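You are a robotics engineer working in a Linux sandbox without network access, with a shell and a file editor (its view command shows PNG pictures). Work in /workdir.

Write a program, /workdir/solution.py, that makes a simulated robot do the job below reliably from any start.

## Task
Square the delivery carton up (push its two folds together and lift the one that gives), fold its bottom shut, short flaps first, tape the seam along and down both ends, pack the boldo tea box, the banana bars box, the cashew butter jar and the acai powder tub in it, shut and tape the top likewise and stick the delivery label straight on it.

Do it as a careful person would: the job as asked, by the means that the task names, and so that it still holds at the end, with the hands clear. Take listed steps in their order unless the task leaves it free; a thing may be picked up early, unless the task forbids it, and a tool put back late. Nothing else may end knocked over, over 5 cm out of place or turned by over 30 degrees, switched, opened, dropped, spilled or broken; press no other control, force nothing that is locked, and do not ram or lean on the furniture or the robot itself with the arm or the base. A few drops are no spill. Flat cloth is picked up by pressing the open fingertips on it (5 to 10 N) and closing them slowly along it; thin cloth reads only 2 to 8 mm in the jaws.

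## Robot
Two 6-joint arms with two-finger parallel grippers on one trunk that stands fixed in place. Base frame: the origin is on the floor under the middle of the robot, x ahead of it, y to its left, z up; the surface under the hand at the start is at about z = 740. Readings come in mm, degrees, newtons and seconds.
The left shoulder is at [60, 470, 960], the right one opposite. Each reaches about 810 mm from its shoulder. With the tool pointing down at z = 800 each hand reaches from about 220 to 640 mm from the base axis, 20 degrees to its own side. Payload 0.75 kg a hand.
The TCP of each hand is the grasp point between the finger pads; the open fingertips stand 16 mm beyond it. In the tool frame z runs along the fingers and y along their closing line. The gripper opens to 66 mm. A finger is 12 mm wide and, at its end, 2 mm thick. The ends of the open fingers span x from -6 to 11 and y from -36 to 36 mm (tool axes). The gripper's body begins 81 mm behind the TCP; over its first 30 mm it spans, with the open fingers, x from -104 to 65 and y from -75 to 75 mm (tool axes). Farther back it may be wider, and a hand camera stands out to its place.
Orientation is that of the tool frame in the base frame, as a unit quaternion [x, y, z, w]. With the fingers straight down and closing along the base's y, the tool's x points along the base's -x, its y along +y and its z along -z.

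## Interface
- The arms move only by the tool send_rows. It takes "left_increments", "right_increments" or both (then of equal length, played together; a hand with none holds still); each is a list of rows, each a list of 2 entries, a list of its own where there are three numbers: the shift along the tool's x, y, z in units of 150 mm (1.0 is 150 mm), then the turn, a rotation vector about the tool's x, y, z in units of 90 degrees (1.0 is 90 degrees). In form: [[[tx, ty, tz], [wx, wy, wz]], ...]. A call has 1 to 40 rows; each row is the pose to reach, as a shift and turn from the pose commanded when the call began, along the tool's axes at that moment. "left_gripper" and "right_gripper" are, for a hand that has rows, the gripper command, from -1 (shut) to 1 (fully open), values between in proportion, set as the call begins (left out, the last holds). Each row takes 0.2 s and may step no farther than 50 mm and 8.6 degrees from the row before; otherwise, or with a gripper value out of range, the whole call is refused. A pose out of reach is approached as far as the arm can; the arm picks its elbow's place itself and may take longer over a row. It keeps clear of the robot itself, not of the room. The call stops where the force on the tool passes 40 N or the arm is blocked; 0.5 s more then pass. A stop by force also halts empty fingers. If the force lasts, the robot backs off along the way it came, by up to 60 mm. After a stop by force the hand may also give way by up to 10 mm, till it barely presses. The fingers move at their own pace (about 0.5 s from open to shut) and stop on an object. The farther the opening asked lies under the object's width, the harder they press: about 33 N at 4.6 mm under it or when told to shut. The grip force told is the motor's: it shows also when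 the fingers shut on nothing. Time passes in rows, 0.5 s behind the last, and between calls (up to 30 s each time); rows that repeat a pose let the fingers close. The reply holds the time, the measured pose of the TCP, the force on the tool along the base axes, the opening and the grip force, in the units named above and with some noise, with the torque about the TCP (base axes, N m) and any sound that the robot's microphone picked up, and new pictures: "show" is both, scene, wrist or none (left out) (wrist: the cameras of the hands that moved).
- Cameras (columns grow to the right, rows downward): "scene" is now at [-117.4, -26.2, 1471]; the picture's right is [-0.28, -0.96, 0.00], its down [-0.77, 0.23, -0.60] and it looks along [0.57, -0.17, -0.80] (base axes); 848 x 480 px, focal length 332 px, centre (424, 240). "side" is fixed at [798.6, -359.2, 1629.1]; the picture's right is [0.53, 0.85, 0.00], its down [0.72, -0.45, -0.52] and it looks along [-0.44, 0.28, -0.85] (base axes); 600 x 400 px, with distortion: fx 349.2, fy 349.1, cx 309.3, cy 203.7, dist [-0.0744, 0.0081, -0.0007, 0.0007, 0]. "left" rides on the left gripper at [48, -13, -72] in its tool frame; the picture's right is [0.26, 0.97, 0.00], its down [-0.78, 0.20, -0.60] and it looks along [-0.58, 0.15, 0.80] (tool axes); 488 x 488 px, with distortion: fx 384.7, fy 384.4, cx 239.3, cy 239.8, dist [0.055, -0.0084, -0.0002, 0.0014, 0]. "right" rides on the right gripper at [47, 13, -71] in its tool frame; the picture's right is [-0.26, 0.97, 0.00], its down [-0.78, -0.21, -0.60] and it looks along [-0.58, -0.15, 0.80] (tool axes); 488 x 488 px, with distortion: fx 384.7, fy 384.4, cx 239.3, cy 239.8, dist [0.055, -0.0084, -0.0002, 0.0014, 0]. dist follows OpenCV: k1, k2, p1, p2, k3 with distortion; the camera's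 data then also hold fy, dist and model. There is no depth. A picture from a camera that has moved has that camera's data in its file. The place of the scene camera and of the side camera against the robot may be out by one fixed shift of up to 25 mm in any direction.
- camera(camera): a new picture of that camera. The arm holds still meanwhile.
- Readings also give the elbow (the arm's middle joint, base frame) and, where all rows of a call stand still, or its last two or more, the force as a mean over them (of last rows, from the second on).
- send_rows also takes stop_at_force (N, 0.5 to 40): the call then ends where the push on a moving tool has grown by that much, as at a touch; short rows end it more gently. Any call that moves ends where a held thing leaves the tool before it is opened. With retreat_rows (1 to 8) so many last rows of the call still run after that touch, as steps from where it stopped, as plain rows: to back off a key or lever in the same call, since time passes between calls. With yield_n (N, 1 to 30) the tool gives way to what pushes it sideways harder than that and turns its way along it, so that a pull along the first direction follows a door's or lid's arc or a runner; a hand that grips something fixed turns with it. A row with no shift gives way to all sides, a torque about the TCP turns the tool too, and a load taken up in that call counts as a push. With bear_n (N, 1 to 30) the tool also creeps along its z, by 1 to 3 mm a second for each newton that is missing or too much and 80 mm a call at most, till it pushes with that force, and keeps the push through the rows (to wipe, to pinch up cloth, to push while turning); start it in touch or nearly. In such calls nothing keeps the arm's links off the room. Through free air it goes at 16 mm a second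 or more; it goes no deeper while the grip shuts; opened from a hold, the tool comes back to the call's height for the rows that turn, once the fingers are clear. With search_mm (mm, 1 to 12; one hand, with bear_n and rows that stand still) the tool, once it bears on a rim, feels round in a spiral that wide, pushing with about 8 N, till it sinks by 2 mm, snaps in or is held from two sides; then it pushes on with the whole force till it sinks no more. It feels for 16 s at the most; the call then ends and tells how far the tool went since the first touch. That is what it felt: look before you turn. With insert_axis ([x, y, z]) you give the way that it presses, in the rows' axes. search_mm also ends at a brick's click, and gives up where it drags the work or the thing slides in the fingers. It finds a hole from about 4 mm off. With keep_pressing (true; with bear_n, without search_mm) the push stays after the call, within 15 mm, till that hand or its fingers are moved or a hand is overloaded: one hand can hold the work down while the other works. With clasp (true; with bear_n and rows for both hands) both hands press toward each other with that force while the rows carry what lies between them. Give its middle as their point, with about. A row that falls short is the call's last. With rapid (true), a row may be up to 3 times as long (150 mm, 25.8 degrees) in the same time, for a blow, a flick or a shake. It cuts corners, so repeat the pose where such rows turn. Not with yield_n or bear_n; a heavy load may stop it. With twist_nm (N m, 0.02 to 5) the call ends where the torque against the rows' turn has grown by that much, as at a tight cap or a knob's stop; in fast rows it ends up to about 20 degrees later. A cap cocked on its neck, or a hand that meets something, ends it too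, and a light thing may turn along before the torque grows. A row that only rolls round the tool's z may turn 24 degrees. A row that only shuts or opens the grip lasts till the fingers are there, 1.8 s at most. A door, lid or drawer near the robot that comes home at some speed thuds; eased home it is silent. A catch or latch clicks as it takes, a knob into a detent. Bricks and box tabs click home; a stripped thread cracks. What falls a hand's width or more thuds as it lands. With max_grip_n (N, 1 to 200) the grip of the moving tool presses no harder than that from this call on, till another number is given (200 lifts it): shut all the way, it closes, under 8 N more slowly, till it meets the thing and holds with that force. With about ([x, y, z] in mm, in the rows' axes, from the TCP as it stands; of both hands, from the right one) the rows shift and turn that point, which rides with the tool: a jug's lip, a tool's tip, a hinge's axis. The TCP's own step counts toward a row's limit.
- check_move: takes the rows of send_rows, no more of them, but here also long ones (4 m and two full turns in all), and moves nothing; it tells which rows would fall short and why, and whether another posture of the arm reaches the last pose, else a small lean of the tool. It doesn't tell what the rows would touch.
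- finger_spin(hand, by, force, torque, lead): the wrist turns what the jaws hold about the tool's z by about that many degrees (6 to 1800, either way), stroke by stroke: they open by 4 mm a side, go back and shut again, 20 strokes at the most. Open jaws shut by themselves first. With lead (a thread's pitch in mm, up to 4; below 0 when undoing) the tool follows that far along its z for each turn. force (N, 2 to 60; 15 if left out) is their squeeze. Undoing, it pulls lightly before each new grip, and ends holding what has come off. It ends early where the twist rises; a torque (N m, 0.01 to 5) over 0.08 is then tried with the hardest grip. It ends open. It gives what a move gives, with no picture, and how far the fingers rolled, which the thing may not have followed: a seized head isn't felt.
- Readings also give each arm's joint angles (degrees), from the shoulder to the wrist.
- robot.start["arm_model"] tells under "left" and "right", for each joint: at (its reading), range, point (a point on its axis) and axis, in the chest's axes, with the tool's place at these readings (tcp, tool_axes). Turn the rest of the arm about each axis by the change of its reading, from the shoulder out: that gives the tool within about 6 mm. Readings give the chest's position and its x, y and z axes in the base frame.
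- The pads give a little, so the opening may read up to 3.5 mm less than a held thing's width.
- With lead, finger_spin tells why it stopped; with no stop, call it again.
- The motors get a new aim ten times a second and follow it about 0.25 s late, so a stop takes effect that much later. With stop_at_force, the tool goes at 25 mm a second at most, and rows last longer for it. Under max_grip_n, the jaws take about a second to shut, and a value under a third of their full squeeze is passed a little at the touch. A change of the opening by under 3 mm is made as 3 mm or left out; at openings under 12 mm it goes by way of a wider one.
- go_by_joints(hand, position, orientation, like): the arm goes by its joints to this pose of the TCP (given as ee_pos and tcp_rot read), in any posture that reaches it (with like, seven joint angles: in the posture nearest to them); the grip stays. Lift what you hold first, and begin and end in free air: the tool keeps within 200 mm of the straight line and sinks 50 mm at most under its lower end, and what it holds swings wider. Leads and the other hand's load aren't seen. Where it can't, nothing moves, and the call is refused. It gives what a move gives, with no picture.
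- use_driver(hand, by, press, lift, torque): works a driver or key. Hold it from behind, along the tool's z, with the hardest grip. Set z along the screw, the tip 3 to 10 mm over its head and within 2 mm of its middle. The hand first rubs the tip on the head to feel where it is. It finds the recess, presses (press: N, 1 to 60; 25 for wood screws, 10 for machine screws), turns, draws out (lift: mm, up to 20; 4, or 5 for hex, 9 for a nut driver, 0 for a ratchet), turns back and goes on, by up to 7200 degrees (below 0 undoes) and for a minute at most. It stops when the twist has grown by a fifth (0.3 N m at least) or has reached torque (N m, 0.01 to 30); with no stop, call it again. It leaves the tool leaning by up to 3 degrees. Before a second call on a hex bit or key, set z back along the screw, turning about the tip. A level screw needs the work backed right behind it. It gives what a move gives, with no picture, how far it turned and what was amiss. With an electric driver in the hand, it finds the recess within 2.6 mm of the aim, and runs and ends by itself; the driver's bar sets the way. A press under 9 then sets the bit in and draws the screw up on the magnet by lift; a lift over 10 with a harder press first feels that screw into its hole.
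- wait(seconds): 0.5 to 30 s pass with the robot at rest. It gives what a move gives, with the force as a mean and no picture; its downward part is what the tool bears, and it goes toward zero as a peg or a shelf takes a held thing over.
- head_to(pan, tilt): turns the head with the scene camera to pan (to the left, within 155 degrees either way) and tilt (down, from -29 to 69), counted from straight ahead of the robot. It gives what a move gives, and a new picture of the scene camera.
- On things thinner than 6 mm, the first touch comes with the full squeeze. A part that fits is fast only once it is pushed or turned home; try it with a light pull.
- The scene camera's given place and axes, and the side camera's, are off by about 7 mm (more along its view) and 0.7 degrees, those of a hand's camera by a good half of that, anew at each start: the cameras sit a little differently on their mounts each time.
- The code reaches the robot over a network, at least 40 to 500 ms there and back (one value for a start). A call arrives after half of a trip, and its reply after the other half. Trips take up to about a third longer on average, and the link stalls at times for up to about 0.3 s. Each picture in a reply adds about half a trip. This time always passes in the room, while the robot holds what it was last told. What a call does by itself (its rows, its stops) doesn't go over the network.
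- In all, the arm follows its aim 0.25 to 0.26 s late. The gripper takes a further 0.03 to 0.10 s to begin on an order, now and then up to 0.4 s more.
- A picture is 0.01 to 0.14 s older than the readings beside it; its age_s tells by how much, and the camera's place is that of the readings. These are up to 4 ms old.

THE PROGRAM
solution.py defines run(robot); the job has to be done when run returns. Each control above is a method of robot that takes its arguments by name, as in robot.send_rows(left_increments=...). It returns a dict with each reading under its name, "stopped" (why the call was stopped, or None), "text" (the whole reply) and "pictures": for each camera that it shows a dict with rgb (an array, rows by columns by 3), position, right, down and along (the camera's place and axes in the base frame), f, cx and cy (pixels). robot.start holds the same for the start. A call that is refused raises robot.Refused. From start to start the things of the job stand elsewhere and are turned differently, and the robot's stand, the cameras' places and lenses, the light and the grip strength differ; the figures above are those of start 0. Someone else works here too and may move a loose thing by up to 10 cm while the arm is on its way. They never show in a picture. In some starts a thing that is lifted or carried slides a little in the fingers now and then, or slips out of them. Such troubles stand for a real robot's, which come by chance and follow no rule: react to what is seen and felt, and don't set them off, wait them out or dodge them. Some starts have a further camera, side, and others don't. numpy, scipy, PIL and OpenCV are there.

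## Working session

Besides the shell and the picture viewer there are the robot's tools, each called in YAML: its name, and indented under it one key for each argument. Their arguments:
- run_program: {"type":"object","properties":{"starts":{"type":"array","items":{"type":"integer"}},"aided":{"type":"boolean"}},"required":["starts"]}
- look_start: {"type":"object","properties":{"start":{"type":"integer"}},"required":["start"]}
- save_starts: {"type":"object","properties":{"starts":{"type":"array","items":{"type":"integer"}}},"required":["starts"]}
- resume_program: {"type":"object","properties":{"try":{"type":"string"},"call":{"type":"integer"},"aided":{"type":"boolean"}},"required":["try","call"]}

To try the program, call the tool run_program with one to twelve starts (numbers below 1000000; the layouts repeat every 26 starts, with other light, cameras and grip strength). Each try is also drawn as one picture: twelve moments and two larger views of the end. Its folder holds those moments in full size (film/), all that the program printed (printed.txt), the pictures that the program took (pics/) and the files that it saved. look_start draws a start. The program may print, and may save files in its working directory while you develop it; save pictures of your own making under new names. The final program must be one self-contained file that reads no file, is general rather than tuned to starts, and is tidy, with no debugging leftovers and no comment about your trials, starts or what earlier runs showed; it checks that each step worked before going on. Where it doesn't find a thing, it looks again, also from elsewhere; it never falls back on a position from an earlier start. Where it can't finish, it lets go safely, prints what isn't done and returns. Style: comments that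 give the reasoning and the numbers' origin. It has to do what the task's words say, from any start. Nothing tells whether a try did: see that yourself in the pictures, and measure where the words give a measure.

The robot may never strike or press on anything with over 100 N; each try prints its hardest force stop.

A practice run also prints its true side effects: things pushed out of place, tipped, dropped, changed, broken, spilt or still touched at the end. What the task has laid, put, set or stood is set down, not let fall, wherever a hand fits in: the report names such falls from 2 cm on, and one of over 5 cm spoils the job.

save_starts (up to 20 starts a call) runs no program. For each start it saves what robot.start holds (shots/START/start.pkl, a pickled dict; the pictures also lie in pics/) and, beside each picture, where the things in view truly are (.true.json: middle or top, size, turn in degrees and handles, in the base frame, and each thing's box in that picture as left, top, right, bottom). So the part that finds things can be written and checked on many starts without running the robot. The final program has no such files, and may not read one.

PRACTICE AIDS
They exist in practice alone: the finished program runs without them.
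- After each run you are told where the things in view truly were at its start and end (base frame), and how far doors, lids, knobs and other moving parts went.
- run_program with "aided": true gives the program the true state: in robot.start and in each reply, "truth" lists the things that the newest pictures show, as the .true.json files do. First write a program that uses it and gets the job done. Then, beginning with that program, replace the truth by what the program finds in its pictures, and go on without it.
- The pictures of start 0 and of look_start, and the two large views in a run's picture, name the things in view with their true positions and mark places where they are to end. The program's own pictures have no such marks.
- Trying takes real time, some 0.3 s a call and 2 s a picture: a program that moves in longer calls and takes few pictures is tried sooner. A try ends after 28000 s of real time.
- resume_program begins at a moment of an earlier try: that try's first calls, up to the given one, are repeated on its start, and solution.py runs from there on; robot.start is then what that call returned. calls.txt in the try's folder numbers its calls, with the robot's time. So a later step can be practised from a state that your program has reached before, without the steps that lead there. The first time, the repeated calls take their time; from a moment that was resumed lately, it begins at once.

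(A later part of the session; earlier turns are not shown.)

```bash
cd /workdir && cat src/35_fit.py src/40_things.py src/50_bench.py
```

```text
# ------------------------------------------------- finding shapes in pictures
def edge_marks(parts, eye, step):
    """Marks on the edges that face an eye: each one's part, and its place and direction in that part's axes."""
    marks = []
    for index, part in enumerate(parts):
        e, half = (eye - part.middle) @ part.axes, part.half
        if part.round:
            a = np.linspace(0, 360, max(12, int(6.3 * half[0] / step)), endpoint=False)
            out = np.c_[cos(a), sin(a), 0 * a]
            for end in (-1, 1):
                keep = out[(out @ e > half[0]) | (end * e[2] > half[2])]
                marks.append((index, keep * half[0] + end * half[2] * Z, keep @ rot_z(90)))
                side = rot_z(atan2(e[1], e[0]) + end * acos(half[0] / norm(e[:2]))) @ X * half[0]
                marks.append((index, side + np.outer(spread(half[2], step), Z), Z))
            continue
        for a, sb, sc in itertools.product(range(3), (-1, 1), (-1, 1)):
            b, c = (a + 1) % 3, (a + 2) % 3
            faces = int(sb * e[b] > half[b]) + int(sc * e[c] > half[c])
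            # On a board the inner edge lies too near the outline to be told from it.
            if half[a] > 3 and (faces == 1 or faces == 2 and min(half[b], half[c]) > 3):
                along = spread(half[a], step)
                at = np.empty((len(along), 3))
                at[:, a], at[:, b], at[:, c] = along, sb * half[b], sc * half[c]
                marks.append((index, at, np.eye(3)[a]))
    return (np.concatenate([np.full(len(at), index) for index, at, _ in marks]), np.vstack([m[1] for m in marks]),
            np.vstack([np.broadcast_to(way, at.shape) for _, at, way in marks]))


def spread(half, step):
    count = max(1, int(2 * half / step))
    return (2 * np.arange(count) + 1 - count) * half / count


def trace(parts, index, at):
    middle, axes, _ = stacked(parts)
    return middle[index] + np.einsum("nij,nj->ni", axes[index], at)


def normals(view, points, ahead):
    way = view.project(ahead) - view.project(points)
    return way[..., ::-1] * (1, -1) / (np.linalg.norm(way, axis=-1, keepdims=True) + 1e-9)


def seen_marks(view, parts, others, step):
    index, at, way = edge_marks(parts, view.eye, step)
    points = trace(parts, index, at)
    seen = view.shows(points, parts + others)
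    return index[seen], at[seen], points[seen], normals(view, points, trace(parts, index, at + way))[seen]


def match(views, parts, others, step, shifts=np.zeros((1, 3))):
    """From 0 to about 0.8, how well the edges of a shape that show agree with views, at each of some shifts."""
    score, count = np.zeros(len(shifts)), 6
    for view in views:
        _, _, points, n = seen_marks(view, parts, others, step)
        wanted = np.c_[n[:, 0] ** 2 - n[:, 1] ** 2, 2 * n[:, 0] * n[:, 1]]
        score += (look_up(view.grain, view.project(points + shifts[:, None])) * wanted).sum((1, 2))
        count += len(points)
    return score / count


def paint(view, parts, shifts=np.zeros((1, 3))):
    """How much of a shape has its colours in a view, at each of some shifts; what an arm hides counts half."""
    scores = []
    for part in parts:
        if part.colour:
            spots = np.array([(0.75 * cos(a), 0.75 * sin(a), 1) for a in range(20, 360, 45)])
            points = part.middle + (spots * part.half * (1 if part.round else (1.15, 1.15, 1))) @ part.axes.T
            points = points + shifts[:, None]
            scores.append(np.where(view.shows(points), view.likeness(points, part.colour), 0.3).mean(1))
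    return np.mean(scores, 0) if scores else np.full(len(shifts), 0.3)


def snap(view, pixels, n, reach):
    """How far along each normal the best edge within reach (pixels) lies, and how plain it is."""
    t = np.linspace(-1.3, 1.3, 41)
    at = np.float32(pixels[:, None] + (n * reach[:, None])[:, None] * t[:, None])
    slope = np.linalg.norm(np.gradient(cv2.remap(view.contrast, at, None, cv2.INTER_CUBIC), axis=1), axis=2)
    slope = slope / (reach * (t[1] - t[0]))[:, None]
    peaks = np.pad((slope[:, 1:-1] >= slope[:, :-2]) & (slope[:, 1:-1] > slope[:, 2:]), ((0, 0), (1, 1)))
    plain = peaks * slope / (slope + 6)
    best = (plain * np.exp(-1.2 * t * t)).argmax(1)
    return t[best] * reach, plain[np.arange(len(best)), best]


def fit(shape, state, doubt, views, others, step, reaches=(9, 6, 4)):
    """The state, within its doubt, at which a shape's edges lie on those in the views."""
    steps = np.diag(doubt)[np.flatnonzero(doubt)]
    x = np.zeros(len(steps))
    for reach in reaches:
        parts = shape(state + x @ steps)
        nudged = [shape(state + x @ steps + 0.01 * one) for one in steps]
        rows = []
        for view in views:
            index, at, points, n = seen_marks(view, parts, others, step)
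            if len(points):
                pixels, mm = view.project(points), (points - view.eye) @ view.axes[:, 2] / view.focal[0]
                off, plain = snap(view, pixels, n, reach / mm)
                slopes = [((view.project(trace(moved, index, at)) - pixels) * n).sum(1) * mm * 100 for moved in nudged]
                rows.append(np.column_stack([off * mm, plain, *slopes]))
        if not rows:
            break
        rows = np.vstack(rows)
        off, plain, J, dx = rows[:, 0], rows[:, 1], rows[:, 2:], np.zeros(len(x))
        for scale in (reach, reach / 2, reach / 3, reach / 3):
            weights = plain / (1 + ((off - J @ dx) / scale) ** 2) ** 2 / 6
            dx = np.linalg.solve(J.T * weights @ J + np.eye(len(x)), J.T @ (weights * off) - x)
        x = x + dx
    return state + x @ steps


def sweep(shape, state, view, others, step, cells, yaws):
    """The few likeliest of the states with these places (x, y) and yaws, best first."""
    tried = []
    for yaw in yaws:
        parts = shape(np.r_[0, 0, state[2], yaw, state[4:]])
        colour = paint(view, parts, cells @ np.eye(2, 3))
        left = np.argsort(-colour)[:300 if np.ptp(colour) else None]
        for _ in range(6):  # what shows of the edges is much the same within 150 mm
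            if len(left) and colour[left[0]] > 0.5 * colour.max():
                home = cells[left[0]]
                near = np.abs(cells[left] - home).max(1) < 150 + 50 * (len(left) > 300)
                group, left = left[near], left[~near]
                there = placed(parts, (np.r_[home, 0], np.eye(3)))
                score = 0.5 * colour[group] + match([view], there, others, step, (cells[group] - home) @ np.eye(2, 3))
                tried.append((score.max(), np.r_[cells[group[score.argmax()]], state[2], yaw, state[4:]]))
    best = []
    for _, state in sorted(tried, key=lambda one: -one[0]):
        if len(best) < 4 and all(np.abs(state - other).max() > 20 for other in best):
            best.append(state)
    return best


def cells_round(middle, half, step):
    return np.stack(np.meshgrid(*(m + spread(h, step) for m, h in zip(middle, np.broadcast_to(half, 2)))), -1).reshape(-1, 2)


# ---------------------------------------------------------------- the things
# All measures are taken from pictures. The carton's creases lie on the inner
# faces, and the short flaps hinge one board lower so that the long ones close over them.
LONG, SHORT, HIGH, BOARD, FLAP, SLOT = 220.0, 150.0, 101.0, 3.5, 76.0, 3.0
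END, SIDE = LONG / 2 + BOARD, SHORT / 2 + BOARD  # from the middle to the walls' outer faces
FAR, LEFT, NEAR, RIGHT = SIDES = range(4)        # with the seam leading away from the robot
FLAT = 2.0                                       # the walls' angle as it is delivered


def carton_parts(flaps, other, corner):
    """Four walls, one end's four flaps (tagged by side) and the other end's, each folded in by its angle.

    Axes: along the seam, across it, and out of the first end, from the carton's middle.
    """
    walls, ends = [], ([], [])
    slant = rot_z(corner) @ X * SHORT / 2
    for side, at, yaw in zip(SIDES, (X * LONG / 2, slant, -X * LONG / 2, -slant), (corner - 90, 90, corner + 90, -90)):
        wide, high = (LONG, HIGH) if side in (LEFT, RIGHT) else (SHORT, HIGH - 2 * BOARD)
        wall = rot_z(yaw)
        walls.append(block(at + wall @ X * BOARD / 2, (high, wide, BOARD), "card", wall @ rot_y(90)))
        for parts, end, angle, tag in zip(ends, (wall, wall @ rot_x(180)), (flaps[side], other), (side, None)):
            flap = end @ rot_y(-angle)
            parts.append(block(at + end @ Z * high / 2 + flap @ vec(BOARD, 0, FLAP) / 2,
                               (FLAP, wide - 2 * SLOT, BOARD), "card", flap @ rot_y(90), tag))
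    return walls + ends[0] + ends[1]


def lying_middle(corner):
    return Z * BOARD + vec(cos(corner), 0, sin(corner)) * SHORT / 2, rot_x(90)


def lying_carton(corner):
    """From the middle of the wall that it lies on; x to that wall's right end, y away from the bottom flaps."""
    return placed(carton_parts((0, 0, 0, 0), 0, corner), lying_middle(corner))


def standing_carton(far, left, near, right, below):
    """From the middle between the upper long flaps' creases; x along the seam."""
    return placed(carton_parts((far, left, near, right), below, 90), (-Z * HIGH / 2, np.eye(3)))


# The tape gun's axes: from the handle toward the nose, toward the blade's side,
# and up the roll's axis. The origin is where the hand grips, on the handle next
# to the roll, so that the weight has little lever.
ROLL, ROLLER, BLADE, GUN_MIDDLE = vec(80.5, 27, 1), vec(185.5, -31.5, 1), vec(176, -1, 1), vec(65, 18, 0)
ROLLER_R, GUN_HALF, GUN_KG, TAPE_WIDTH = 13.0, 29.0, 0.35, 48.0


def gun_shape():
    return [drum(ROLL, 53.5, TAPE_WIDTH, "orange"), drum(ROLL + Z * TAPE_WIDTH / 2, 37.5, 1, "green"),
            block((-44, 0, 0), (130, 19, 28), "green"), drum(ROLLER, 12, 52)]


LABEL = vec(114, 76, 0.2)
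LABEL_AT = vec(-25, 0, 75)  # its near end overhangs the feeder


def feeder_shape():
    return [block((0, 0, 37), (116, 120, 74), "black"), block(LABEL_AT, LABEL, "white", tag="label")]


def leaflet_shape():
    """A board that leans back by 30 degrees, known by its largest drawing."""
    return placed([block((152, 0, -2), (303, 420, 4), "white"), block((61, -100, 0), (34, 99, 0.2), "print")],
                  (5 * Z, rot_y(-60)))


def table_shape(depth):
    """From the middle of its far edge."""
    return [block((-depth / 2, 0, -14), (depth, 1300, 28))]


class Good(Thing):
    """A box, or a pot with a lid of that radius, from the middle of its foot."""

    def __init__(self, name, size, colour, lid=None):
        self.size, self.round = vec(*size), lid is not None
        _, wide, high = size
        self.opening = min(WIDE, wide + 16)
        parts = [block((0, 0, high / 2), size, colour)]
        if lid:
            parts = [drum((0, 0, high - 6.5), lid, 13, colour), drum((0, 0, high / 2 - 9), wide / 2 - 1, high - 18)]
        super().__init__(name, lambda: parts, (0, 1) if lid else (-90, 90))


# -------------------------------------------------------- seeing and handling
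SURE = 0.3  # a match from which on a thing counts as seen; a wrong place gives up to 0.2


def mark_step(thing):
    """A spacing that gives some hundred marks on a thing's edges."""
    return max(max(part.half) for part in thing.parts) / 10 + 2


class Bench(Room):
    """The robot at the table, with its cameras."""

    def __init__(self, robot):
        super().__init__(robot)
        self.errors = None
        self.whites = {}
        self.table = Thing("table", table_shape, (-20, 20), (6,))

    def shoot(self, camera):
        picture = self.call("camera", camera=camera)["pictures"][camera]
        return View(camera, picture, *({hand: read(hand) for hand in HANDS} for read in (self.read_joints, self.opening)))

    def develop(self, view):
        view.correct(self.errors)
        view.white = self.whites.get(view.name, view.white)
        for hand in HANDS:
            view.cover(arm_spheres(hand, view.joints[hand] + self.arms[hand].zero, view.openings[hand]))
        return view

    def look(self, *cameras):
        return [self.develop(self.shoot(camera)) for camera in cameras]

    def calibrate(self):
        """Look at the table from many postures, and learn from that where the joints and cameras truly are."""
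        # Till the things are found, the arms keep above the goods and short of the table's far half.
        unknown = Thing("unknown", lambda: [block((700, 0, 40), (1800, 3000, 80)), block((790, -150, 150), (400, 1000, 280))])
        unknown.state = vec(0, 0, TABLE, 0)
        self.things = [unknown]
        for hand in HANDS:
            self.arms[hand].q = self.joints(hand)
        for hand in HANDS:
            self.take_charge(hand)
        self.park(*HANDS)
        self.call("head_to", pan=-10, tilt=48)
        views = []
        for hand in HANDS:
            for q in TOUR[hand]:
                self.travel(Stand(hand, vec(*q)))
                views.append(self.shoot(hand))
            self.park(hand)
        views.insert(0, self.shoot("scene"))
        self.errors, _ = calibrate(views)
        for hand, arm in self.arms.items():
            arm.q, arm.zero = arm.q - arm.zero + self.errors[hand][:6], self.errors[hand][:6]
        self.things = []
        ahead = cells_round((520, -130), (150, 550), 10) @ np.eye(2, 3) + TABLE * Z
        tones = [look_up(view.tones, view.project(ahead))[view.shows(ahead)] for view in map(self.develop, views)]
        for camera in DOUBT:  # the brighter half of what lies ahead is bare table
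            seen = np.vstack([some for some, view in zip(tones, views) if view.name == camera])
            self.whites[camera] = np.median(seen[seen[:, 0] >= np.median(seen[:, 0])], 0)
        return list(map(self.develop, views))

    def take_charge(self, hand):
        """Rows count from the pose last commanded; a small joint move makes that a known one."""
        self.swing(hand, self.joints(hand) - vec(0, 2, 1, 0, 0, 0))

    def screens(self, thing):
        """The parts that may hide a thing."""
        carried = [placed(self.load(hand), self.pose(hand)) for hand in self.held if self.held[hand][0] is not thing]
        return sum(carried, self.obstacles((thing, "table")))

    def refit(self, thing, views, starts=None, rise=0):
        """Correct a thing's state, from the best of some guesses, if it does show there. Rise: its height's doubt."""
        others, step = self.screens(thing), mark_step(thing)
        doubt = np.r_[6, 6, rise, 4 * (np.ptp(thing.yaws) > 1), thing.loose]
        found = []
        for start in starts or [thing.state]:
            state = fit(thing.at, start, doubt, views, others, step)
            edges, colour = match(views, thing.at(state), others, step)[0], paint(views[0], thing.at(state))[0]
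            if edges >= SURE and colour >= 0.2:
                found.append((edges + 0.5 * colour, state))
        if found:
            thing.state = max(found, key=lambda one: one[0])[1]
        return bool(found)

    def search(self, thing, view, cells=None, yaws=None):
        """Seek a thing in a view at some places, else all over the table, within a range of yaws."""
        parts = thing.at(thing.state * np.r_[0, 0, 1, 0, np.ones(len(thing.loose))])
        if cells is None:
            cells = cells_round(self.table.parts[0].middle[:2], (480, 720), 8)
            free = gaps_to(np.c_[cells, np.full(len(cells), self.top + 30)], self.screens(thing)) > 5
            cells = cells[free & (self.inside_table(cells) > -20)]
            core = min((part for part in parts if part.colour not in (None, "white")),
                       key=lambda part: (not part.round, norm(part.middle[:2])))
            spots = cells[np.argsort(-paint(view, [core], (cells - core.middle[:2]) @ np.eye(2, 3)))[:1500]]
            cells = cells[cdist(cells, spots).min(1) <= norm(core.middle[:2]) + 1]
        reach = max(norm(part.middle[:2]) + max(part.half) for part in parts)
        yaws = np.arange(*(yaws or thing.yaws), atan2(14, reach))
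        guesses = sweep(thing.at, thing.state, view, self.screens(thing), 2 * mark_step(thing), cells, yaws)
        return bool(guesses) and self.refit(thing, [view], guesses)

    def scan(self, thing, views, index, values):
        """Set one of a thing's measures to that of some values at which it matches best."""
        others, step = self.screens(thing), mark_step(thing)
        thing.state = max((np.r_[thing.state[:index], value, thing.state[index + 1:]] for value in values),
                          key=lambda state: match(views, thing.at(state), others, step)[0])

    def find_table(self, view):
        table = self.table
        for guess in sweep(table.at, vec(0, 0, TABLE, 0, 700), view, self.screens(table), 100,
                           cells_round((1000, -180), (160, 250), 10), np.arange(*table.yaws, 1.0)):
            table.state = guess
            self.scan(table, [view], 4, range(600, 860, 3))
            if self.refit(table, [view]):
                return
        raise Trouble("the table's edges do not show")

    def inside_table(self, points):
        """How far inside the table's edges points lie."""
        top, = self.table.parts
        return (top.half[:2] - np.abs((points[..., :2] - top.middle[:2]) @ top.axes[:2, :2])).min(-1)

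    def follow(self, thing, within=24):
        """See where a thing has got to that a hand has worked on."""
        view, = self.look("scene")
        yaws = thing.state[3] + np.clip(thing.yaws - np.mean(thing.yaws), -within / 2, within / 2)
        if not self.search(thing, view, cells_round(thing.state[:2], within, 4), tuple(yaws)):
            raise Trouble(f"the {thing.name} is not where it should be")
        return view

    def watch(self, hand, eyes, target):
        """A picture of a place by a hand's camera, from one of some points."""
        picture = self.robot.start["pictures"][hand]
        p, R = vec(*self.robot.start[hand + "_ee_pos"]), Rotation.from_quat(self.robot.start[hand + "_tcp_rot"]).as_matrix()
        mount = inverse(compose(inverse((p, R)), (vec(*picture["position"]), tool(picture["along"], R[:, 1]))))
        poses = [compose((eye, tool(target - eye, Y + 0.01 * X) @ rot_z(roll)), mount)
                 for eye in eyes for roll in range(0, 360, 30)]
        self.travel(self.choose(hand, (dict(over=leg(pose)) for pose in poses), least=ROOMY, enough=ROOMY))
        return self.look(hand)[0]

    def find(self, *things):
        """Seek things with the arms out of the way; where the head's camera fails, the hands' look from above."""
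        self.park(*(hand for hand in HANDS if not self.arms[hand].push.any()))
        view, = self.look("scene")
        lost = [thing for thing in things if not self.refit(thing, [view])]
        self.things = [thing for thing in self.things if thing not in lost]
        for hand, y in ((None, 0), ("left", 250), ("left", 0), ("right", -250), ("right", -550)):
            if hand and lost and not self.arms[hand].push.any():
                eyes = [vec(x, (y + SHOULDER[hand][1]) / 2, 1200) for x in (380, 300)]
                view = self.watch(hand, eyes, vec(480, y, self.top))
                self.park(hand)
            for thing in list(lost):
                if self.search(thing, view):
                    lost.remove(thing)
                    self.things.append(thing)
        self.things += lost
        if lost:
            raise Trouble("not to be found: " + ", ".join(thing.name for thing in lost))

    def reach(self, *ways):
        """Travel to where ways begin and look once more, for someone may have moved their thing meanwhile."""
        thing, hands = ways[0].thing, [way.hand for way in ways]
        self.travel(*ways)
        if not self.refit(thing, self.look("scene", *hands)):
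            raise Trouble(f"the {thing.name} has been moved")
        self.do("over", *ways)
        self.settle(*hands)

    def take(self, way, width, force, kg):
        """Grip a way's thing and lift it."""
        hand, thing = way.hand, way.thing
        self.reach(way)
        self.do("down", way)
        self.grip(rows=6, force=force, **{hand: 0})
        if abs(self.opening(hand) - width) > 7:
            raise Trouble(f"the fingers missed the {thing.name}")
        self.things.remove(thing)
        self.held[hand] = thing, inverse(way.legs["down"].poses[-1])
        self.arms[hand].load = kg
        self.do("up", way)

    def let_go(self, hand, opening):
        thing, grip = self.held.pop(hand)
        p, R = compose(self.pose(hand), grip)
        thing.state = vec(*p[:2], thing.state[2], atan2(R[1, 0], R[0, 0]))
        self.things.append(thing)
        self.arms[hand].load = 0.0
        self.grip(**{hand: opening})

    def set_down(self, way):
        self.travel(Stand(way.hand, way.start))
        self.settle(way.hand)
        self.do("down", way)
        self.let_go(way.hand, way.opening)
        self.do("up", way)

    def put_back(self, hand, opening):
        thing, grip = self.held[hand]
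        poses = [compose((thing.state[:3] + Z, rot_z(thing.state[3] + yaw)), inverse(grip)) for yaw in ASKEW]
        self.set_down(self.choose(hand, (put_legs(pose, 75) for pose in poses), None, opening, ("table",), least=0))

    def withdraw(self):
        """After a trouble: let go of the carton, draw the hands back, and note what has dropped out of them."""
        for hand in HANDS:
            arm = self.arms[hand]
            if hand in self.held and self.opening(hand) < 9:
                self.let_go(hand, 30)
            elif hand not in self.held and self.opening(hand) < 9:
                self.grip(**{hand: 20})
            (p, R), gap = arm.aim, self.gauge(hand)
            if gap(arm.q) < ROOMY:
                back = 0 if hand in self.held else -R[:, 2]
                for way in ([40 * back + 10 * Z, 80 * back + 30 * Z], [30 * back + 10 * Z, 80 * Z], [80 * Z], [30 * Z]):
                    if possible(self.move, {hand: [(p + by, R) for by in way]}, 20):
                        break

    def check_grip(self, hand, doubt):
        """Measure how a thing sits in the fingers; doubt: of its shift and turn, along its own axes."""
        thing, grip = self.held[hand]
        pose, parts = compose(self.pose(hand), grip), thing.shape()
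        views, others, step = self.look("scene", hand), self.screens(thing), mark_step(thing)

        def shape(x):
            return placed(parts, compose(pose, (x[:3], turn(x[3:]))))
        # It slips mostly by turning about the line between the pads.
        fits = [fit(shape, doubt * vec(0, 0, 0, 0, k, 0), doubt, views, others, step) for k in (0, 1, 2, -1)]
        matches = [match(views, shape(x), others, step)[0] for x in fits]
        if max(matches) < SURE:
            raise Trouble(f"the {thing.name} has slipped in the fingers")
        x = fits[np.argmax(matches)]
        self.held[hand] = thing, compose(grip, (x[:3], turn(x[3:])))
        return self.held[hand][1]
```

```bash
cd /workdir && cat src/45_ways.py
```

```text
# ---------------------------------------------------------- the hands' ways
# Each function gives the ways in which a hand might do one piece of work, the
# best liked first. The fingers grip only with their pads and their very ends;
# their backs slide. So whatever is pushed is pushed against the other hand or
# down on the table.
def pulled(state, goal, x):
    """The flat carton's states as a point on it is pulled to its place at a goal.

    It trails behind that point as if its weight rested on a ring of radius 140.
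    """
    def point(state):
        return state[:3] + rot_z(state[3]) @ X * x
    states, step = [state], (point(goal) - point(state)) / 4
    for _ in range(4):
        lever = rot_z(states[-1][3]) @ X * (x - SHORT / 2)
        yaw = states[-1][3] + atan2(np.cross(lever, step)[2], lever @ lever + 140 ** 2)
        states.append(np.r_[point(states[-1]) + step - rot_z(yaw) @ X * x, yaw, FLAT])
    return states


def pull_ways(states, x):
    """Upright fingertips, pressed on the flat carton, hold better than the table does."""
    for yaw in (0, 90, -90, 180):
        on = [compose((state[:3], rot_z(state[3])), tip_at(vec(x, 0, 10), leaning(Y, 0, yaw))) for state in states]
        yield dict(over=leg(shifted(on[0], 35 * Z)), slide=leg(*on, pace=12, push=-16 * Z),
                   away=leg(shifted(on[-1], 35 * Z), pace=20))


def flat_left_ways():
    """Shut fingertips on the table, against the end of the flat carton's lower layer."""
    for yaw, flip in options((0, 10, -10, 20, 30), (0, 180)):
        def at(x, z):
            return tip_at(vec(x, 0, z), leaning(rot_z(yaw) @ X, 44, flip))
        yield dict(over=leg(at(-125, 40)), touch=leg(at(-125, 12), at(-125, -1), push=-6 * Z),
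                   meet=leg(at(-112, 1), pace=4), squeeze=leg(push=28 * X), start=leg(push=28 * X),
                   harder=leg(push=38 * X), hardest=leg(push=48 * X),
                   rise=leg(push=14 * X, pace=18), stand=leg(push=6 * X, pace=18),
                   away=leg(at(-140, 40), at(-200, 130), pace=35))


def flat_right_ways():
    """The lower of the fingertips, open by 50, against the far fold at the height of its crease.

    Pushed on that line the carton's middle bulges, and the tip lifts the fold along its arc. Then
    both tips on the upper wall take it past square, to 134 degrees; it springs back to about 90.
    """
    for lean, tilt, flip in options((42, 38, 48), (0, 6, 10), (0, 180)):
        def at(corner, lean, out=0, up=0):
            R = leaning(-X, lean)
            fold = vec(LONG / 2 + 1 + SHORT * cos(corner) + out, 0, 2.3 + SHORT * sin(corner) + up)
            return tip_at(fold + 26 * R[:, 1], R @ rot_z(flip))

        def on(corner, up=0):
            R = leaning(-X, tilt * (corner - 90) / 44, flip)
            return tip_at(vec(LONG / 2 - 29 + SHORT * cos(corner), 0, 5 + SHORT * sin(corner) + up + 26 * abs(R[2, 1])), R)
        yield dict(over=leg(at(FLAT, lean, 15, 35)),
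                   touch=leg(at(FLAT, lean, 15, 5), at(FLAT, lean, 15, -9), push=-6 * Z),
                   level=leg(at(FLAT, lean, 12), at(FLAT, lean, 5), pace=5), meet=leg(at(FLAT, lean), pace=4),
                   squeeze=leg(at(FLAT, lean), at(FLAT, lean), push=-28 * X),
                   start=leg(at(6, lean), at(16, lean), at(24, lean), pace=6, push=-28 * X),
                   harder=leg(push=-38 * X), hardest=leg(push=-48 * X),
                   rise=leg(at(34, lean - 2), at(45, 36), pace=18, push=(-13, 0, -4)),
                   stand=leg(at(60, 30), at(80, 20), pace=18, push=(-5, 0, -3)),
                   hold=leg(at(85, 0, 0, 2), pace=8, push=-8 * Z),
                   past=leg(*map(on, (90, 100, 115, 128, 134)), pace=15, push=-6 * Z),
                   back=leg(*map(on, (120, 105, 90)), pace=12, push=-4 * Z),
                   ease=leg(on(90, 10), pace=2), away=leg(on(90, 35), pace=20))


def tip_up_path(state, goal):
    """Poses of the lying carton's middle on the way to standing bottom up at a goal (place, yaw)."""
    p, R = compose((state[:3], rot_z(state[3])), lying_middle(state[4]))
    end, yaw = goal[:3] - Z * HIGH / 2, wrap(goal[3] - state[3] + 90, 180) - 90
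    # The lift lets the flaps' corners, 150 mm from the middle, swing past the table.
    steps = ((0, 0, p[2] - end[2]), (0, 0, -16), (30, 0, 39), (60, 0.2, 49), (90, 0.5, 39), (90, 1, 29), (89, 1, 0))
    return [(np.r_[(p + (end - p) * tip / 90)[:2], end[2] + up], rot_z(yaw * share) @ R @ rot_x(-tip))
            for tip, share, up in steps]


def tip_up_ways(path, corner):
    """A pinch on the upper bottom flap, 42 mm deep, carries the empty carton."""
    pinch = rot_z(corner) @ X * SHORT / 2 + vec(0, BOARD / 2, HIGH / 2 + 34)
    for yaw, flip in options((20, 10, 30, 0, 40, -10), (0, 180)):
        def at(out=0, dip=6):
            return tip_at(pinch + out * Z, tool(rot_y(yaw) @ rot_x(-dip) @ -Z, Y) @ rot_z(flip))
        carried = [compose(pose, at()) for pose in path]
        yield dict(over=leg(compose(path[0], at(60, 20))), pinch=leg(compose(path[0], at(15, 20)), carried[0], pace=20),
                   carry=leg(*carried[1:-1], pace=25), down=leg(carried[-1], pace=8),
                   away=leg(shifted(carried[-1], 60 * Z), pace=30))


def steer_ways(path, depth):
    """A pinch on an upright long flap, so deep, slides the standing carton along a path of poses."""
    for side, lean, along, roll in options((-1,), (0, 15, 28, -15), (0, -25), (90, -90)):
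        def at(pose, up):
            return compose(pose, tip_at(vec(along, side * (SHORT + BOARD) / 2, FLAP - depth + up), leaning(X, lean, roll)))
        yield dict(over=leg(at(path[0], depth + 20)), pinch=leg(at(path[0], 0), pace=20),
                   slide=leg(*(at(pose, 3) for pose in path[1:]), pace=12), away=leg(at(path[-1], depth + 20), pace=30))


def short_flap_legs(at, inward):
    """From outside a short flap to lying on it; at(angle, radius, off) gives the poses."""
    return dict(over=leg(at(0, 56, 25)), near=leg(at(0, 56, 10), pace=20),
                tip=leg(at(0, 56), at(15, 56), at(30, 56), push=3 * inward),
                lean=leg(at(48, 54), at(65, 52), push=3 * inward - 5 * Z),
                flat=leg(at(80, 50), at(92, 48), push=-7.5 * Z))


def fold_left_ways():
    """Wide open, astride the left flap: the inner finger folds the near flap and keeps it down.

    Rolling about that fingertip, the outer finger then creases the left flap over both short ones.
    """
    for lean, yaw, flip in options((55, 48, 62), (15, 25, 5, 33), (0, 180)):
        def at(p, finger, roll=0, tilt=0):
            R = rot_x(-tilt) @ leaning(rot_z(-yaw) @ X, lean, 90)
            across = np.sign(R[1, 1]) * (R @ rot_z(roll))[:, 1]
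            return tip_at(p - finger * across * WIDE / 2, R @ rot_z(roll + flip))

        def short(angle, radius, off=0, roll=0, tilt=0, aside=0):
            crease = vec(-LONG / 2, SIDE + 7 - WIDE * cos(yaw) + aside, -BOARD)
            return at(crease + rot_y(angle) @ vec(-BOARD - 4 - off, 0, radius), -1, roll, tilt)

        def long(angle, radius, along, roll, off=3):
            return at(vec(along, SHORT / 2, 0) + rot_x(angle) @ vec(0, BOARD + off, radius), 1, roll)
        yield dict(short_flap_legs(short, X),
                   roll=leg(*(short(92, 46, 0, roll) for roll in (30, 45)), push=(0, -3, -7)),
                   roll_on=leg(*(short(92, 46, 0, roll) for roll in (60, 72, 84)), push=(0, -5, -9)),
                   cross=leg(long(45, 62, -20, 55), long(55, 60, -30, 25), push=(0, -5, -7)),
                   crease=leg(long(72, 58, -38, 10), long(90, 56, -40, 0, 4), push=(0, -1, -18)),
                   brace=leg(long(65, 58, -45, 0), long(35, 60, -50, 0, 8), short(88, 40, aside=3),
                             short(100, 38, tilt=9, aside=-4), pace=15),
                   tip_right=leg(push=(0, -4, -10)), lean_right=leg(push=(0, -3, -10)), flat_right=leg(),
                   away=leg(*(shifted(short(100, 38, tilt=9), by) for by in ((-10, 6, 20), (-70, 6, 70))), pace=20))


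def fold_far_ways():
    """Shut fingertips fold the far flap, in line with the left hand's push so that the carton does not turn."""
    for tilt, lean in options((20, 12, 26), (8, 0, 15)):
        def at(angle, radius, off=0):
            return tip_at(vec(LONG / 2, 14, -BOARD) + rot_y(-angle) @ vec(BOARD + 2 + off, 0, radius),
                          rot_x(tilt + 10 * cos(angle)) @ leaning(X, lean * cos(angle)))
        R = rot_x(20) @ leaning(X, 0)
        yield dict(short_flap_legs(at, -X),
                   away=leg(tip_at(vec(62, 14, 50), R), tip_at(vec(55, 0, 85), rot_x(8) @ R), pace=20))


def brace_ways():
    """Wide open, astride the right flap: the inner finger holds the far flap down, the outer one backs the wall."""
    for lean, tilt, flip in options((0, 12, 22, 32), (3, 8), (0, 180)):
        def at(angle, radius, up=0, out=6):
            crease = vec(LONG / 2, WIDE / 2 - SIDE - out, up - BOARD - WIDE / 2 * sin(tilt) + 5 * sin(lean))
            return tip_at(crease + rot_y(-angle) @ vec(BOARD + 3 * cos(angle), 0, radius),
                          rot_x(tilt) @ leaning(X, lean, 90 + flip))
        poses = [at(50, 52, 60), at(50, 52, 10), at(70, 50), at(90, 48), at(93, 48, 0, 1)]
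        yield dict(over=leg(poses[0]), hold=leg(*poses[1:], pace=13, push=-8 * Z), away=leg(*poses[::-1], pace=25))


def fold_right_ways():
    """Open by 52, the lower finger folds the right flap; the upper one ends just over its free edge."""
    for lean, yaw, flip in options((45, 52, 38), (0, -12, 12), (0, 180)):
        R, end = leaning(rot_z(yaw) @ Y, lean), 54 * cos(lean) * cos(yaw) - BOARD - 1

        def at(angle, off=0):
            radius = min(62, (end + 4.5 * cos(angle)) / max(sin(angle), 0.1))
            on = vec(-60, -SHORT / 2, 0) + rot_x(-angle) @ vec(0, -BOARD - 1 - off, radius)
            return tip_at(on - 27 * R[:, 1], R @ rot_z(flip))
        yield dict(over=leg(at(0, 25)), tip_right=leg(at(0), at(15), at(30), push=5 * Y),
                   lean_right=leg(at(45), at(60), push=(0, 5, -8)), flat_right=leg(at(75), at(90), push=-18 * Z),
                   away=leg(shifted(at(90), -90 * R[:, 2]), pace=20))


def on_top(along, across, up, yaw, lean):
    return tip_at(vec(along, across, BOARD / 2 + 4 + up), leaning(rot_z(-yaw) @ X, lean, 90))


def hold_shut_ways():
    """Wide open, a fingertip on each long flap: pressed so hard, the table's friction bears the gun's push too."""
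    for yaw, lean, along in options((15, 25, 5, 33), (52, 58, 45), (-25, -40)):
        yield dict(over=leg(on_top(along, 0, 75, yaw, lean)), near=leg(on_top(along, 0, 58, yaw, lean)),
                   press=leg(on_top(along, 0, 0, yaw, lean), push=-32 * Z),
                   away=leg(on_top(along, 0, 45, yaw, lean), pace=25))


def hold_down_ways():
    """Wide open, near the top's middle and out of the gun's way; an edge would buckle."""
    for across, along, yaw, lean in options((15, 28), (-25, -10, 0), (50, 60, 70, 40), (45, 52, 58)):
        yield dict(over=leg(on_top(along, across, 30, yaw, lean)),
                   press=leg(on_top(along, across, 0, yaw, lean), push=-24 * Z),
                   away=leg(on_top(along, across, 30, yaw, lean), pace=20))


GUN_GRASP = np.zeros(3), np.diag([1.0, -1, -1])  # this way round the wrist's roll is in mid-range while taping
ASKEW = 0, 5, -5, 10, -10                        # where the roll's range ends; the handle turns straight in the jaws


def gun_pick_ways():
    for yaw in ASKEW:
        grasp = compose((np.zeros(3), rot_z(yaw)), GUN_GRASP)
        yield dict(over=leg(shifted(grasp, 75 * Z)), down=leg(grasp, pace=20),
                   up=leg(*(shifted(grasp, up * Z) for up in (8, 20, 60)), pace=14))


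def tape_legs(grip):
    """Up the far wall, along the seam toward the robot and down the near wall; grip is the gun's pose in the hand.

    The tape sticks from about 5 N on. The blade meets a wall once the handle stands 34 degrees off it.
    """
    def at(along, up, handle, push_along=0.0, push_up=0.0):
        axes = np.column_stack([rot_y(handle) @ X, rot_y(handle) @ Z, -Y])
        push = vec(push_along, 0, push_up)
        # The arm gives 1.3 mm a newton along the seam and 0.8 upward, its wrist 9 degrees a N m.
        twist = (np.cross(axes @ ROLLER, push) + np.cross(axes @ GUN_MIDDLE, 9.81 * GUN_KG * Z))[1] / 1000
        place = vec(along, 0, BOARD / 2 + up) - axes @ ROLLER + push * (1.3, 0, 0.8)
        return compose((place, rot_y(9 * twist) @ axes), inverse(grip))

    def cut(handle, down):
        blade = (rot_y(handle) @ rot_x(90) @ (BLADE - ROLLER))[0]
        return leg(at(-END - max(ROLLER_R, blade), -52 - down, handle, 4), pace=6)
    r, wall = ROLLER_R, END + ROLLER_R
    return dict(
        over=leg(at(wall + 15, 30, 93)), behind=leg(at(wall + 15, -55, 93), pace=25),
        stick=leg(at(wall, -58, 93), at(wall, -58, 91, -7), pace=8),
        climb=leg(at(wall, -8, 91, -7), pace=6),
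        mount=leg(at(END + 10, 5, 91, -5.6), at(END + 2, 12, 92, -3), at(98, 14, 93, -2, -1), pace=5),
        begin=leg(at(85, r, 95, -1, -8), at(50, r, 97, 0, -14)), run=leg(at(-70, r, 99, 0, -14), pace=12),
        dip=leg(*(at(-70 - 30 * t, r, 95 - 66 * t, -1, -7) for t in np.linspace(0, 1, 7)), pace=25),
        dismount=leg(at(-END, r, 28, -1, -4), at(-END - 12, 11, 27, -1), at(-END - 18, 0, 25),
                     at(-END - 16, -8, 25, 0, -1), pace=6),
        lean=leg(at(-wall, -9, 25, 7, -1), pace=6),
        descend=leg(at(-wall, -25, 25, 7, -1), at(-wall, -42, 29, 7, -1), pace=6),
        cut0=cut(36, -4), cut1=cut(46, 0), cut2=cut(58, 0), cut3=cut(66, 0), cut4=cut(66, 12),
        away=leg(at(-END - 50, -55, 62), at(-END - 50, 60, 62), pace=20))


def turn_over_path(carton, goal, sense):
    """Poses of the middle while the carton turns half round the base's y, to end at a goal (place, yaw)."""
    start, end = carton.state[:3] - Z * HIGH / 2, goal[:3] - Z * HIGH / 2
    top = end[2] + 160  # the flaps' corners lie 190 mm from the middle
    steps = [(0, start[2]), (0, start[2] + 25), *((t, top) for t in np.linspace(0.1, 1, 7)), (1, end[2] + 25), (1, end[2])]
    return [(t, (np.r_[(start + (end - start) * t)[:2], z],
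                 rot_y(180 * t * sense) @ rot_z(carton.state[3] * (1 - t) - goal[3] * t))) for t, z in steps]


def clasp_ways(path, hand):
    """Each hand, wide open, takes an upright edge between its fingertips; the two edges lie diagonally opposite."""
    for first, last, flip in options((0, -12, 12, -24, 24), (0, -12, 12, -24, 24), (0, 180)):
        def at(t, pose, off=0):
            line = rot_z(45 + first + (last - first) * t) @ X
            R = turn(line * (15 - 35 * t)) @ tool(np.cross(line, Z), line) @ rot_z(flip)
            notch = tip_at(vec(-END, SIDE, -12) + line * (1, -1, 0) * WIDE / 2 - off * R[:, 2], R)
            return compose((pose[0], pose[1] @ rot_z(0 if hand == "left" else 180)), notch)
        yield dict(over=leg(at(*path[0], 45)), meet=leg(at(*path[0])), turn=leg(*(at(*step) for step in path)),
                   away=leg(at(*path[-1]), at(*path[-1], 45)))


def bearing(hand, p):
    """The yaw of the way from a hand's shoulder to a place; leaning that way, the hand reaches farthest."""
    return atan2(*(p[:2] - SHOULDER[hand][:2])[::-1])


def pick_ways(good, hand, lean, depth, ahead=0, rolls=(-90, 90)):
    """The fingers close level across a good's width, their tips so deep under its top."""
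    yaw = wrap(bearing(hand, good.state) - good.state[3])
    yaws = yaw + vec(0, 20, -20, 40, -40, 60, -60, 85, -85) if good.round else (0, 180) if abs(yaw) < 90 else (180, 0)
    for roll, yaw in itertools.product(rolls, yaws):
        toward = rot_z(yaw) @ X
        grasp = tip_at(toward * ahead + Z * (good.size[2] - depth), leaning(toward, lean, roll))
        yield dict(over=leg(shifted(grasp, (depth + 35) * Z)), down=leg(grasp, pace=20),
                   up=leg(shifted(grasp, 45 * Z), pace=20))


def put_legs(pose, lift):
    return dict(over=leg(shifted(pose, 35 * Z)), down=leg(shifted(pose, 12 * Z), pose, pace=8),
                up=leg(shifted(pose, lift * Z), pace=25))


# How a good is gripped and where it goes, along and across the seam. The boxes
# stand across the two ends and the pots between them. The hand's rail is nearly
# as long as the carton, so it stays over the middle: a box goes in tilted, lands
# on its inner edge and rocks flat. Pitch and lean keep the camera off the long flaps.
Berth = namedtuple("Berth", "depth ahead lean pitch tilt along across")


def berth_pose(good, berth):
    """The good's pose in the carton's frame as it is let go, just on the short flaps that are its floor."""
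    floor = vec(berth.along, berth.across, BOARD - HIGH)
    if good.round:
        return floor - 2 * Z, rot_z(90 * np.sign(berth.across))
    outward = np.sign(berth.along)
    tilted = rot_x(berth.pitch) @ rot_y(-berth.tilt * outward)
    corner = vec(outward * good.size[1], good.size[0], 0) / 2
    return floor - corner * Y + tilted @ corner, tilted @ rot_z(90)


LABEL_PINCH = 14.0           # how far the fingers take the label's end
LABEL_PLACE = vec(0, 35, 0)  # as the leaflet has it: in the middle of one flap, its edge on the seam


def label_pick_ways():
    """Nearly level fingers take the end that overhangs the feeder, and lift the label off."""
    for lean, yaw, flip in options((72, 66), (0, -10, 10, -20), (0, 180)):
        pinch = tip_at(LABEL_AT - X * (LABEL[0] / 2 - LABEL_PINCH), leaning(rot_z(yaw) @ X, lean, flip))
        yield dict(over=leg(shifted(pinch, -35 * X)), down=leg(pinch, pace=12), up=leg(shifted(pinch, 100 * Z)))


def label_lay_legs(R, along):
    """The label hangs 50 mm; its far end touches first, and the fingers (axes R) come down on an arc about that."""
    free = LABEL[0] - LABEL_PINCH

    def at(z, steeper=0, back=0):
        x = LABEL[0] / 2 - np.sqrt(free ** 2 - min(z, 51) ** 2) - back
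        return tip_at(LABEL_PLACE + vec(along + x, 0, BOARD + z), rot_y(steeper) @ R)
    return dict(over=leg(at(75)), lay=leg(at(52), at(40), at(28, 2), at(15, 5), at(3, 8), pace=6),
                peel=leg(at(4, 8, 12), at(10, 8, 35), pace=4), away=leg(at(50, 8, 70), pace=25))


def label_rub_ways():
    """Leaning fingertips, open by 46, hold the label's far end down and then slide along it."""
    for lean, roll in options((-25, -18, 25), (90, -90)):
        def at(along, up=0):
            return tip_at(LABEL_PLACE + vec(along, 0, BOARD + 2 + up), leaning(X, lean, roll))
        yield dict(over=leg(at(42, 35)), press=leg(at(42), push=-20 * Z), rub=leg(at(-50), push=-14 * Z),
                   away=leg(at(-50, 40), pace=20))
```

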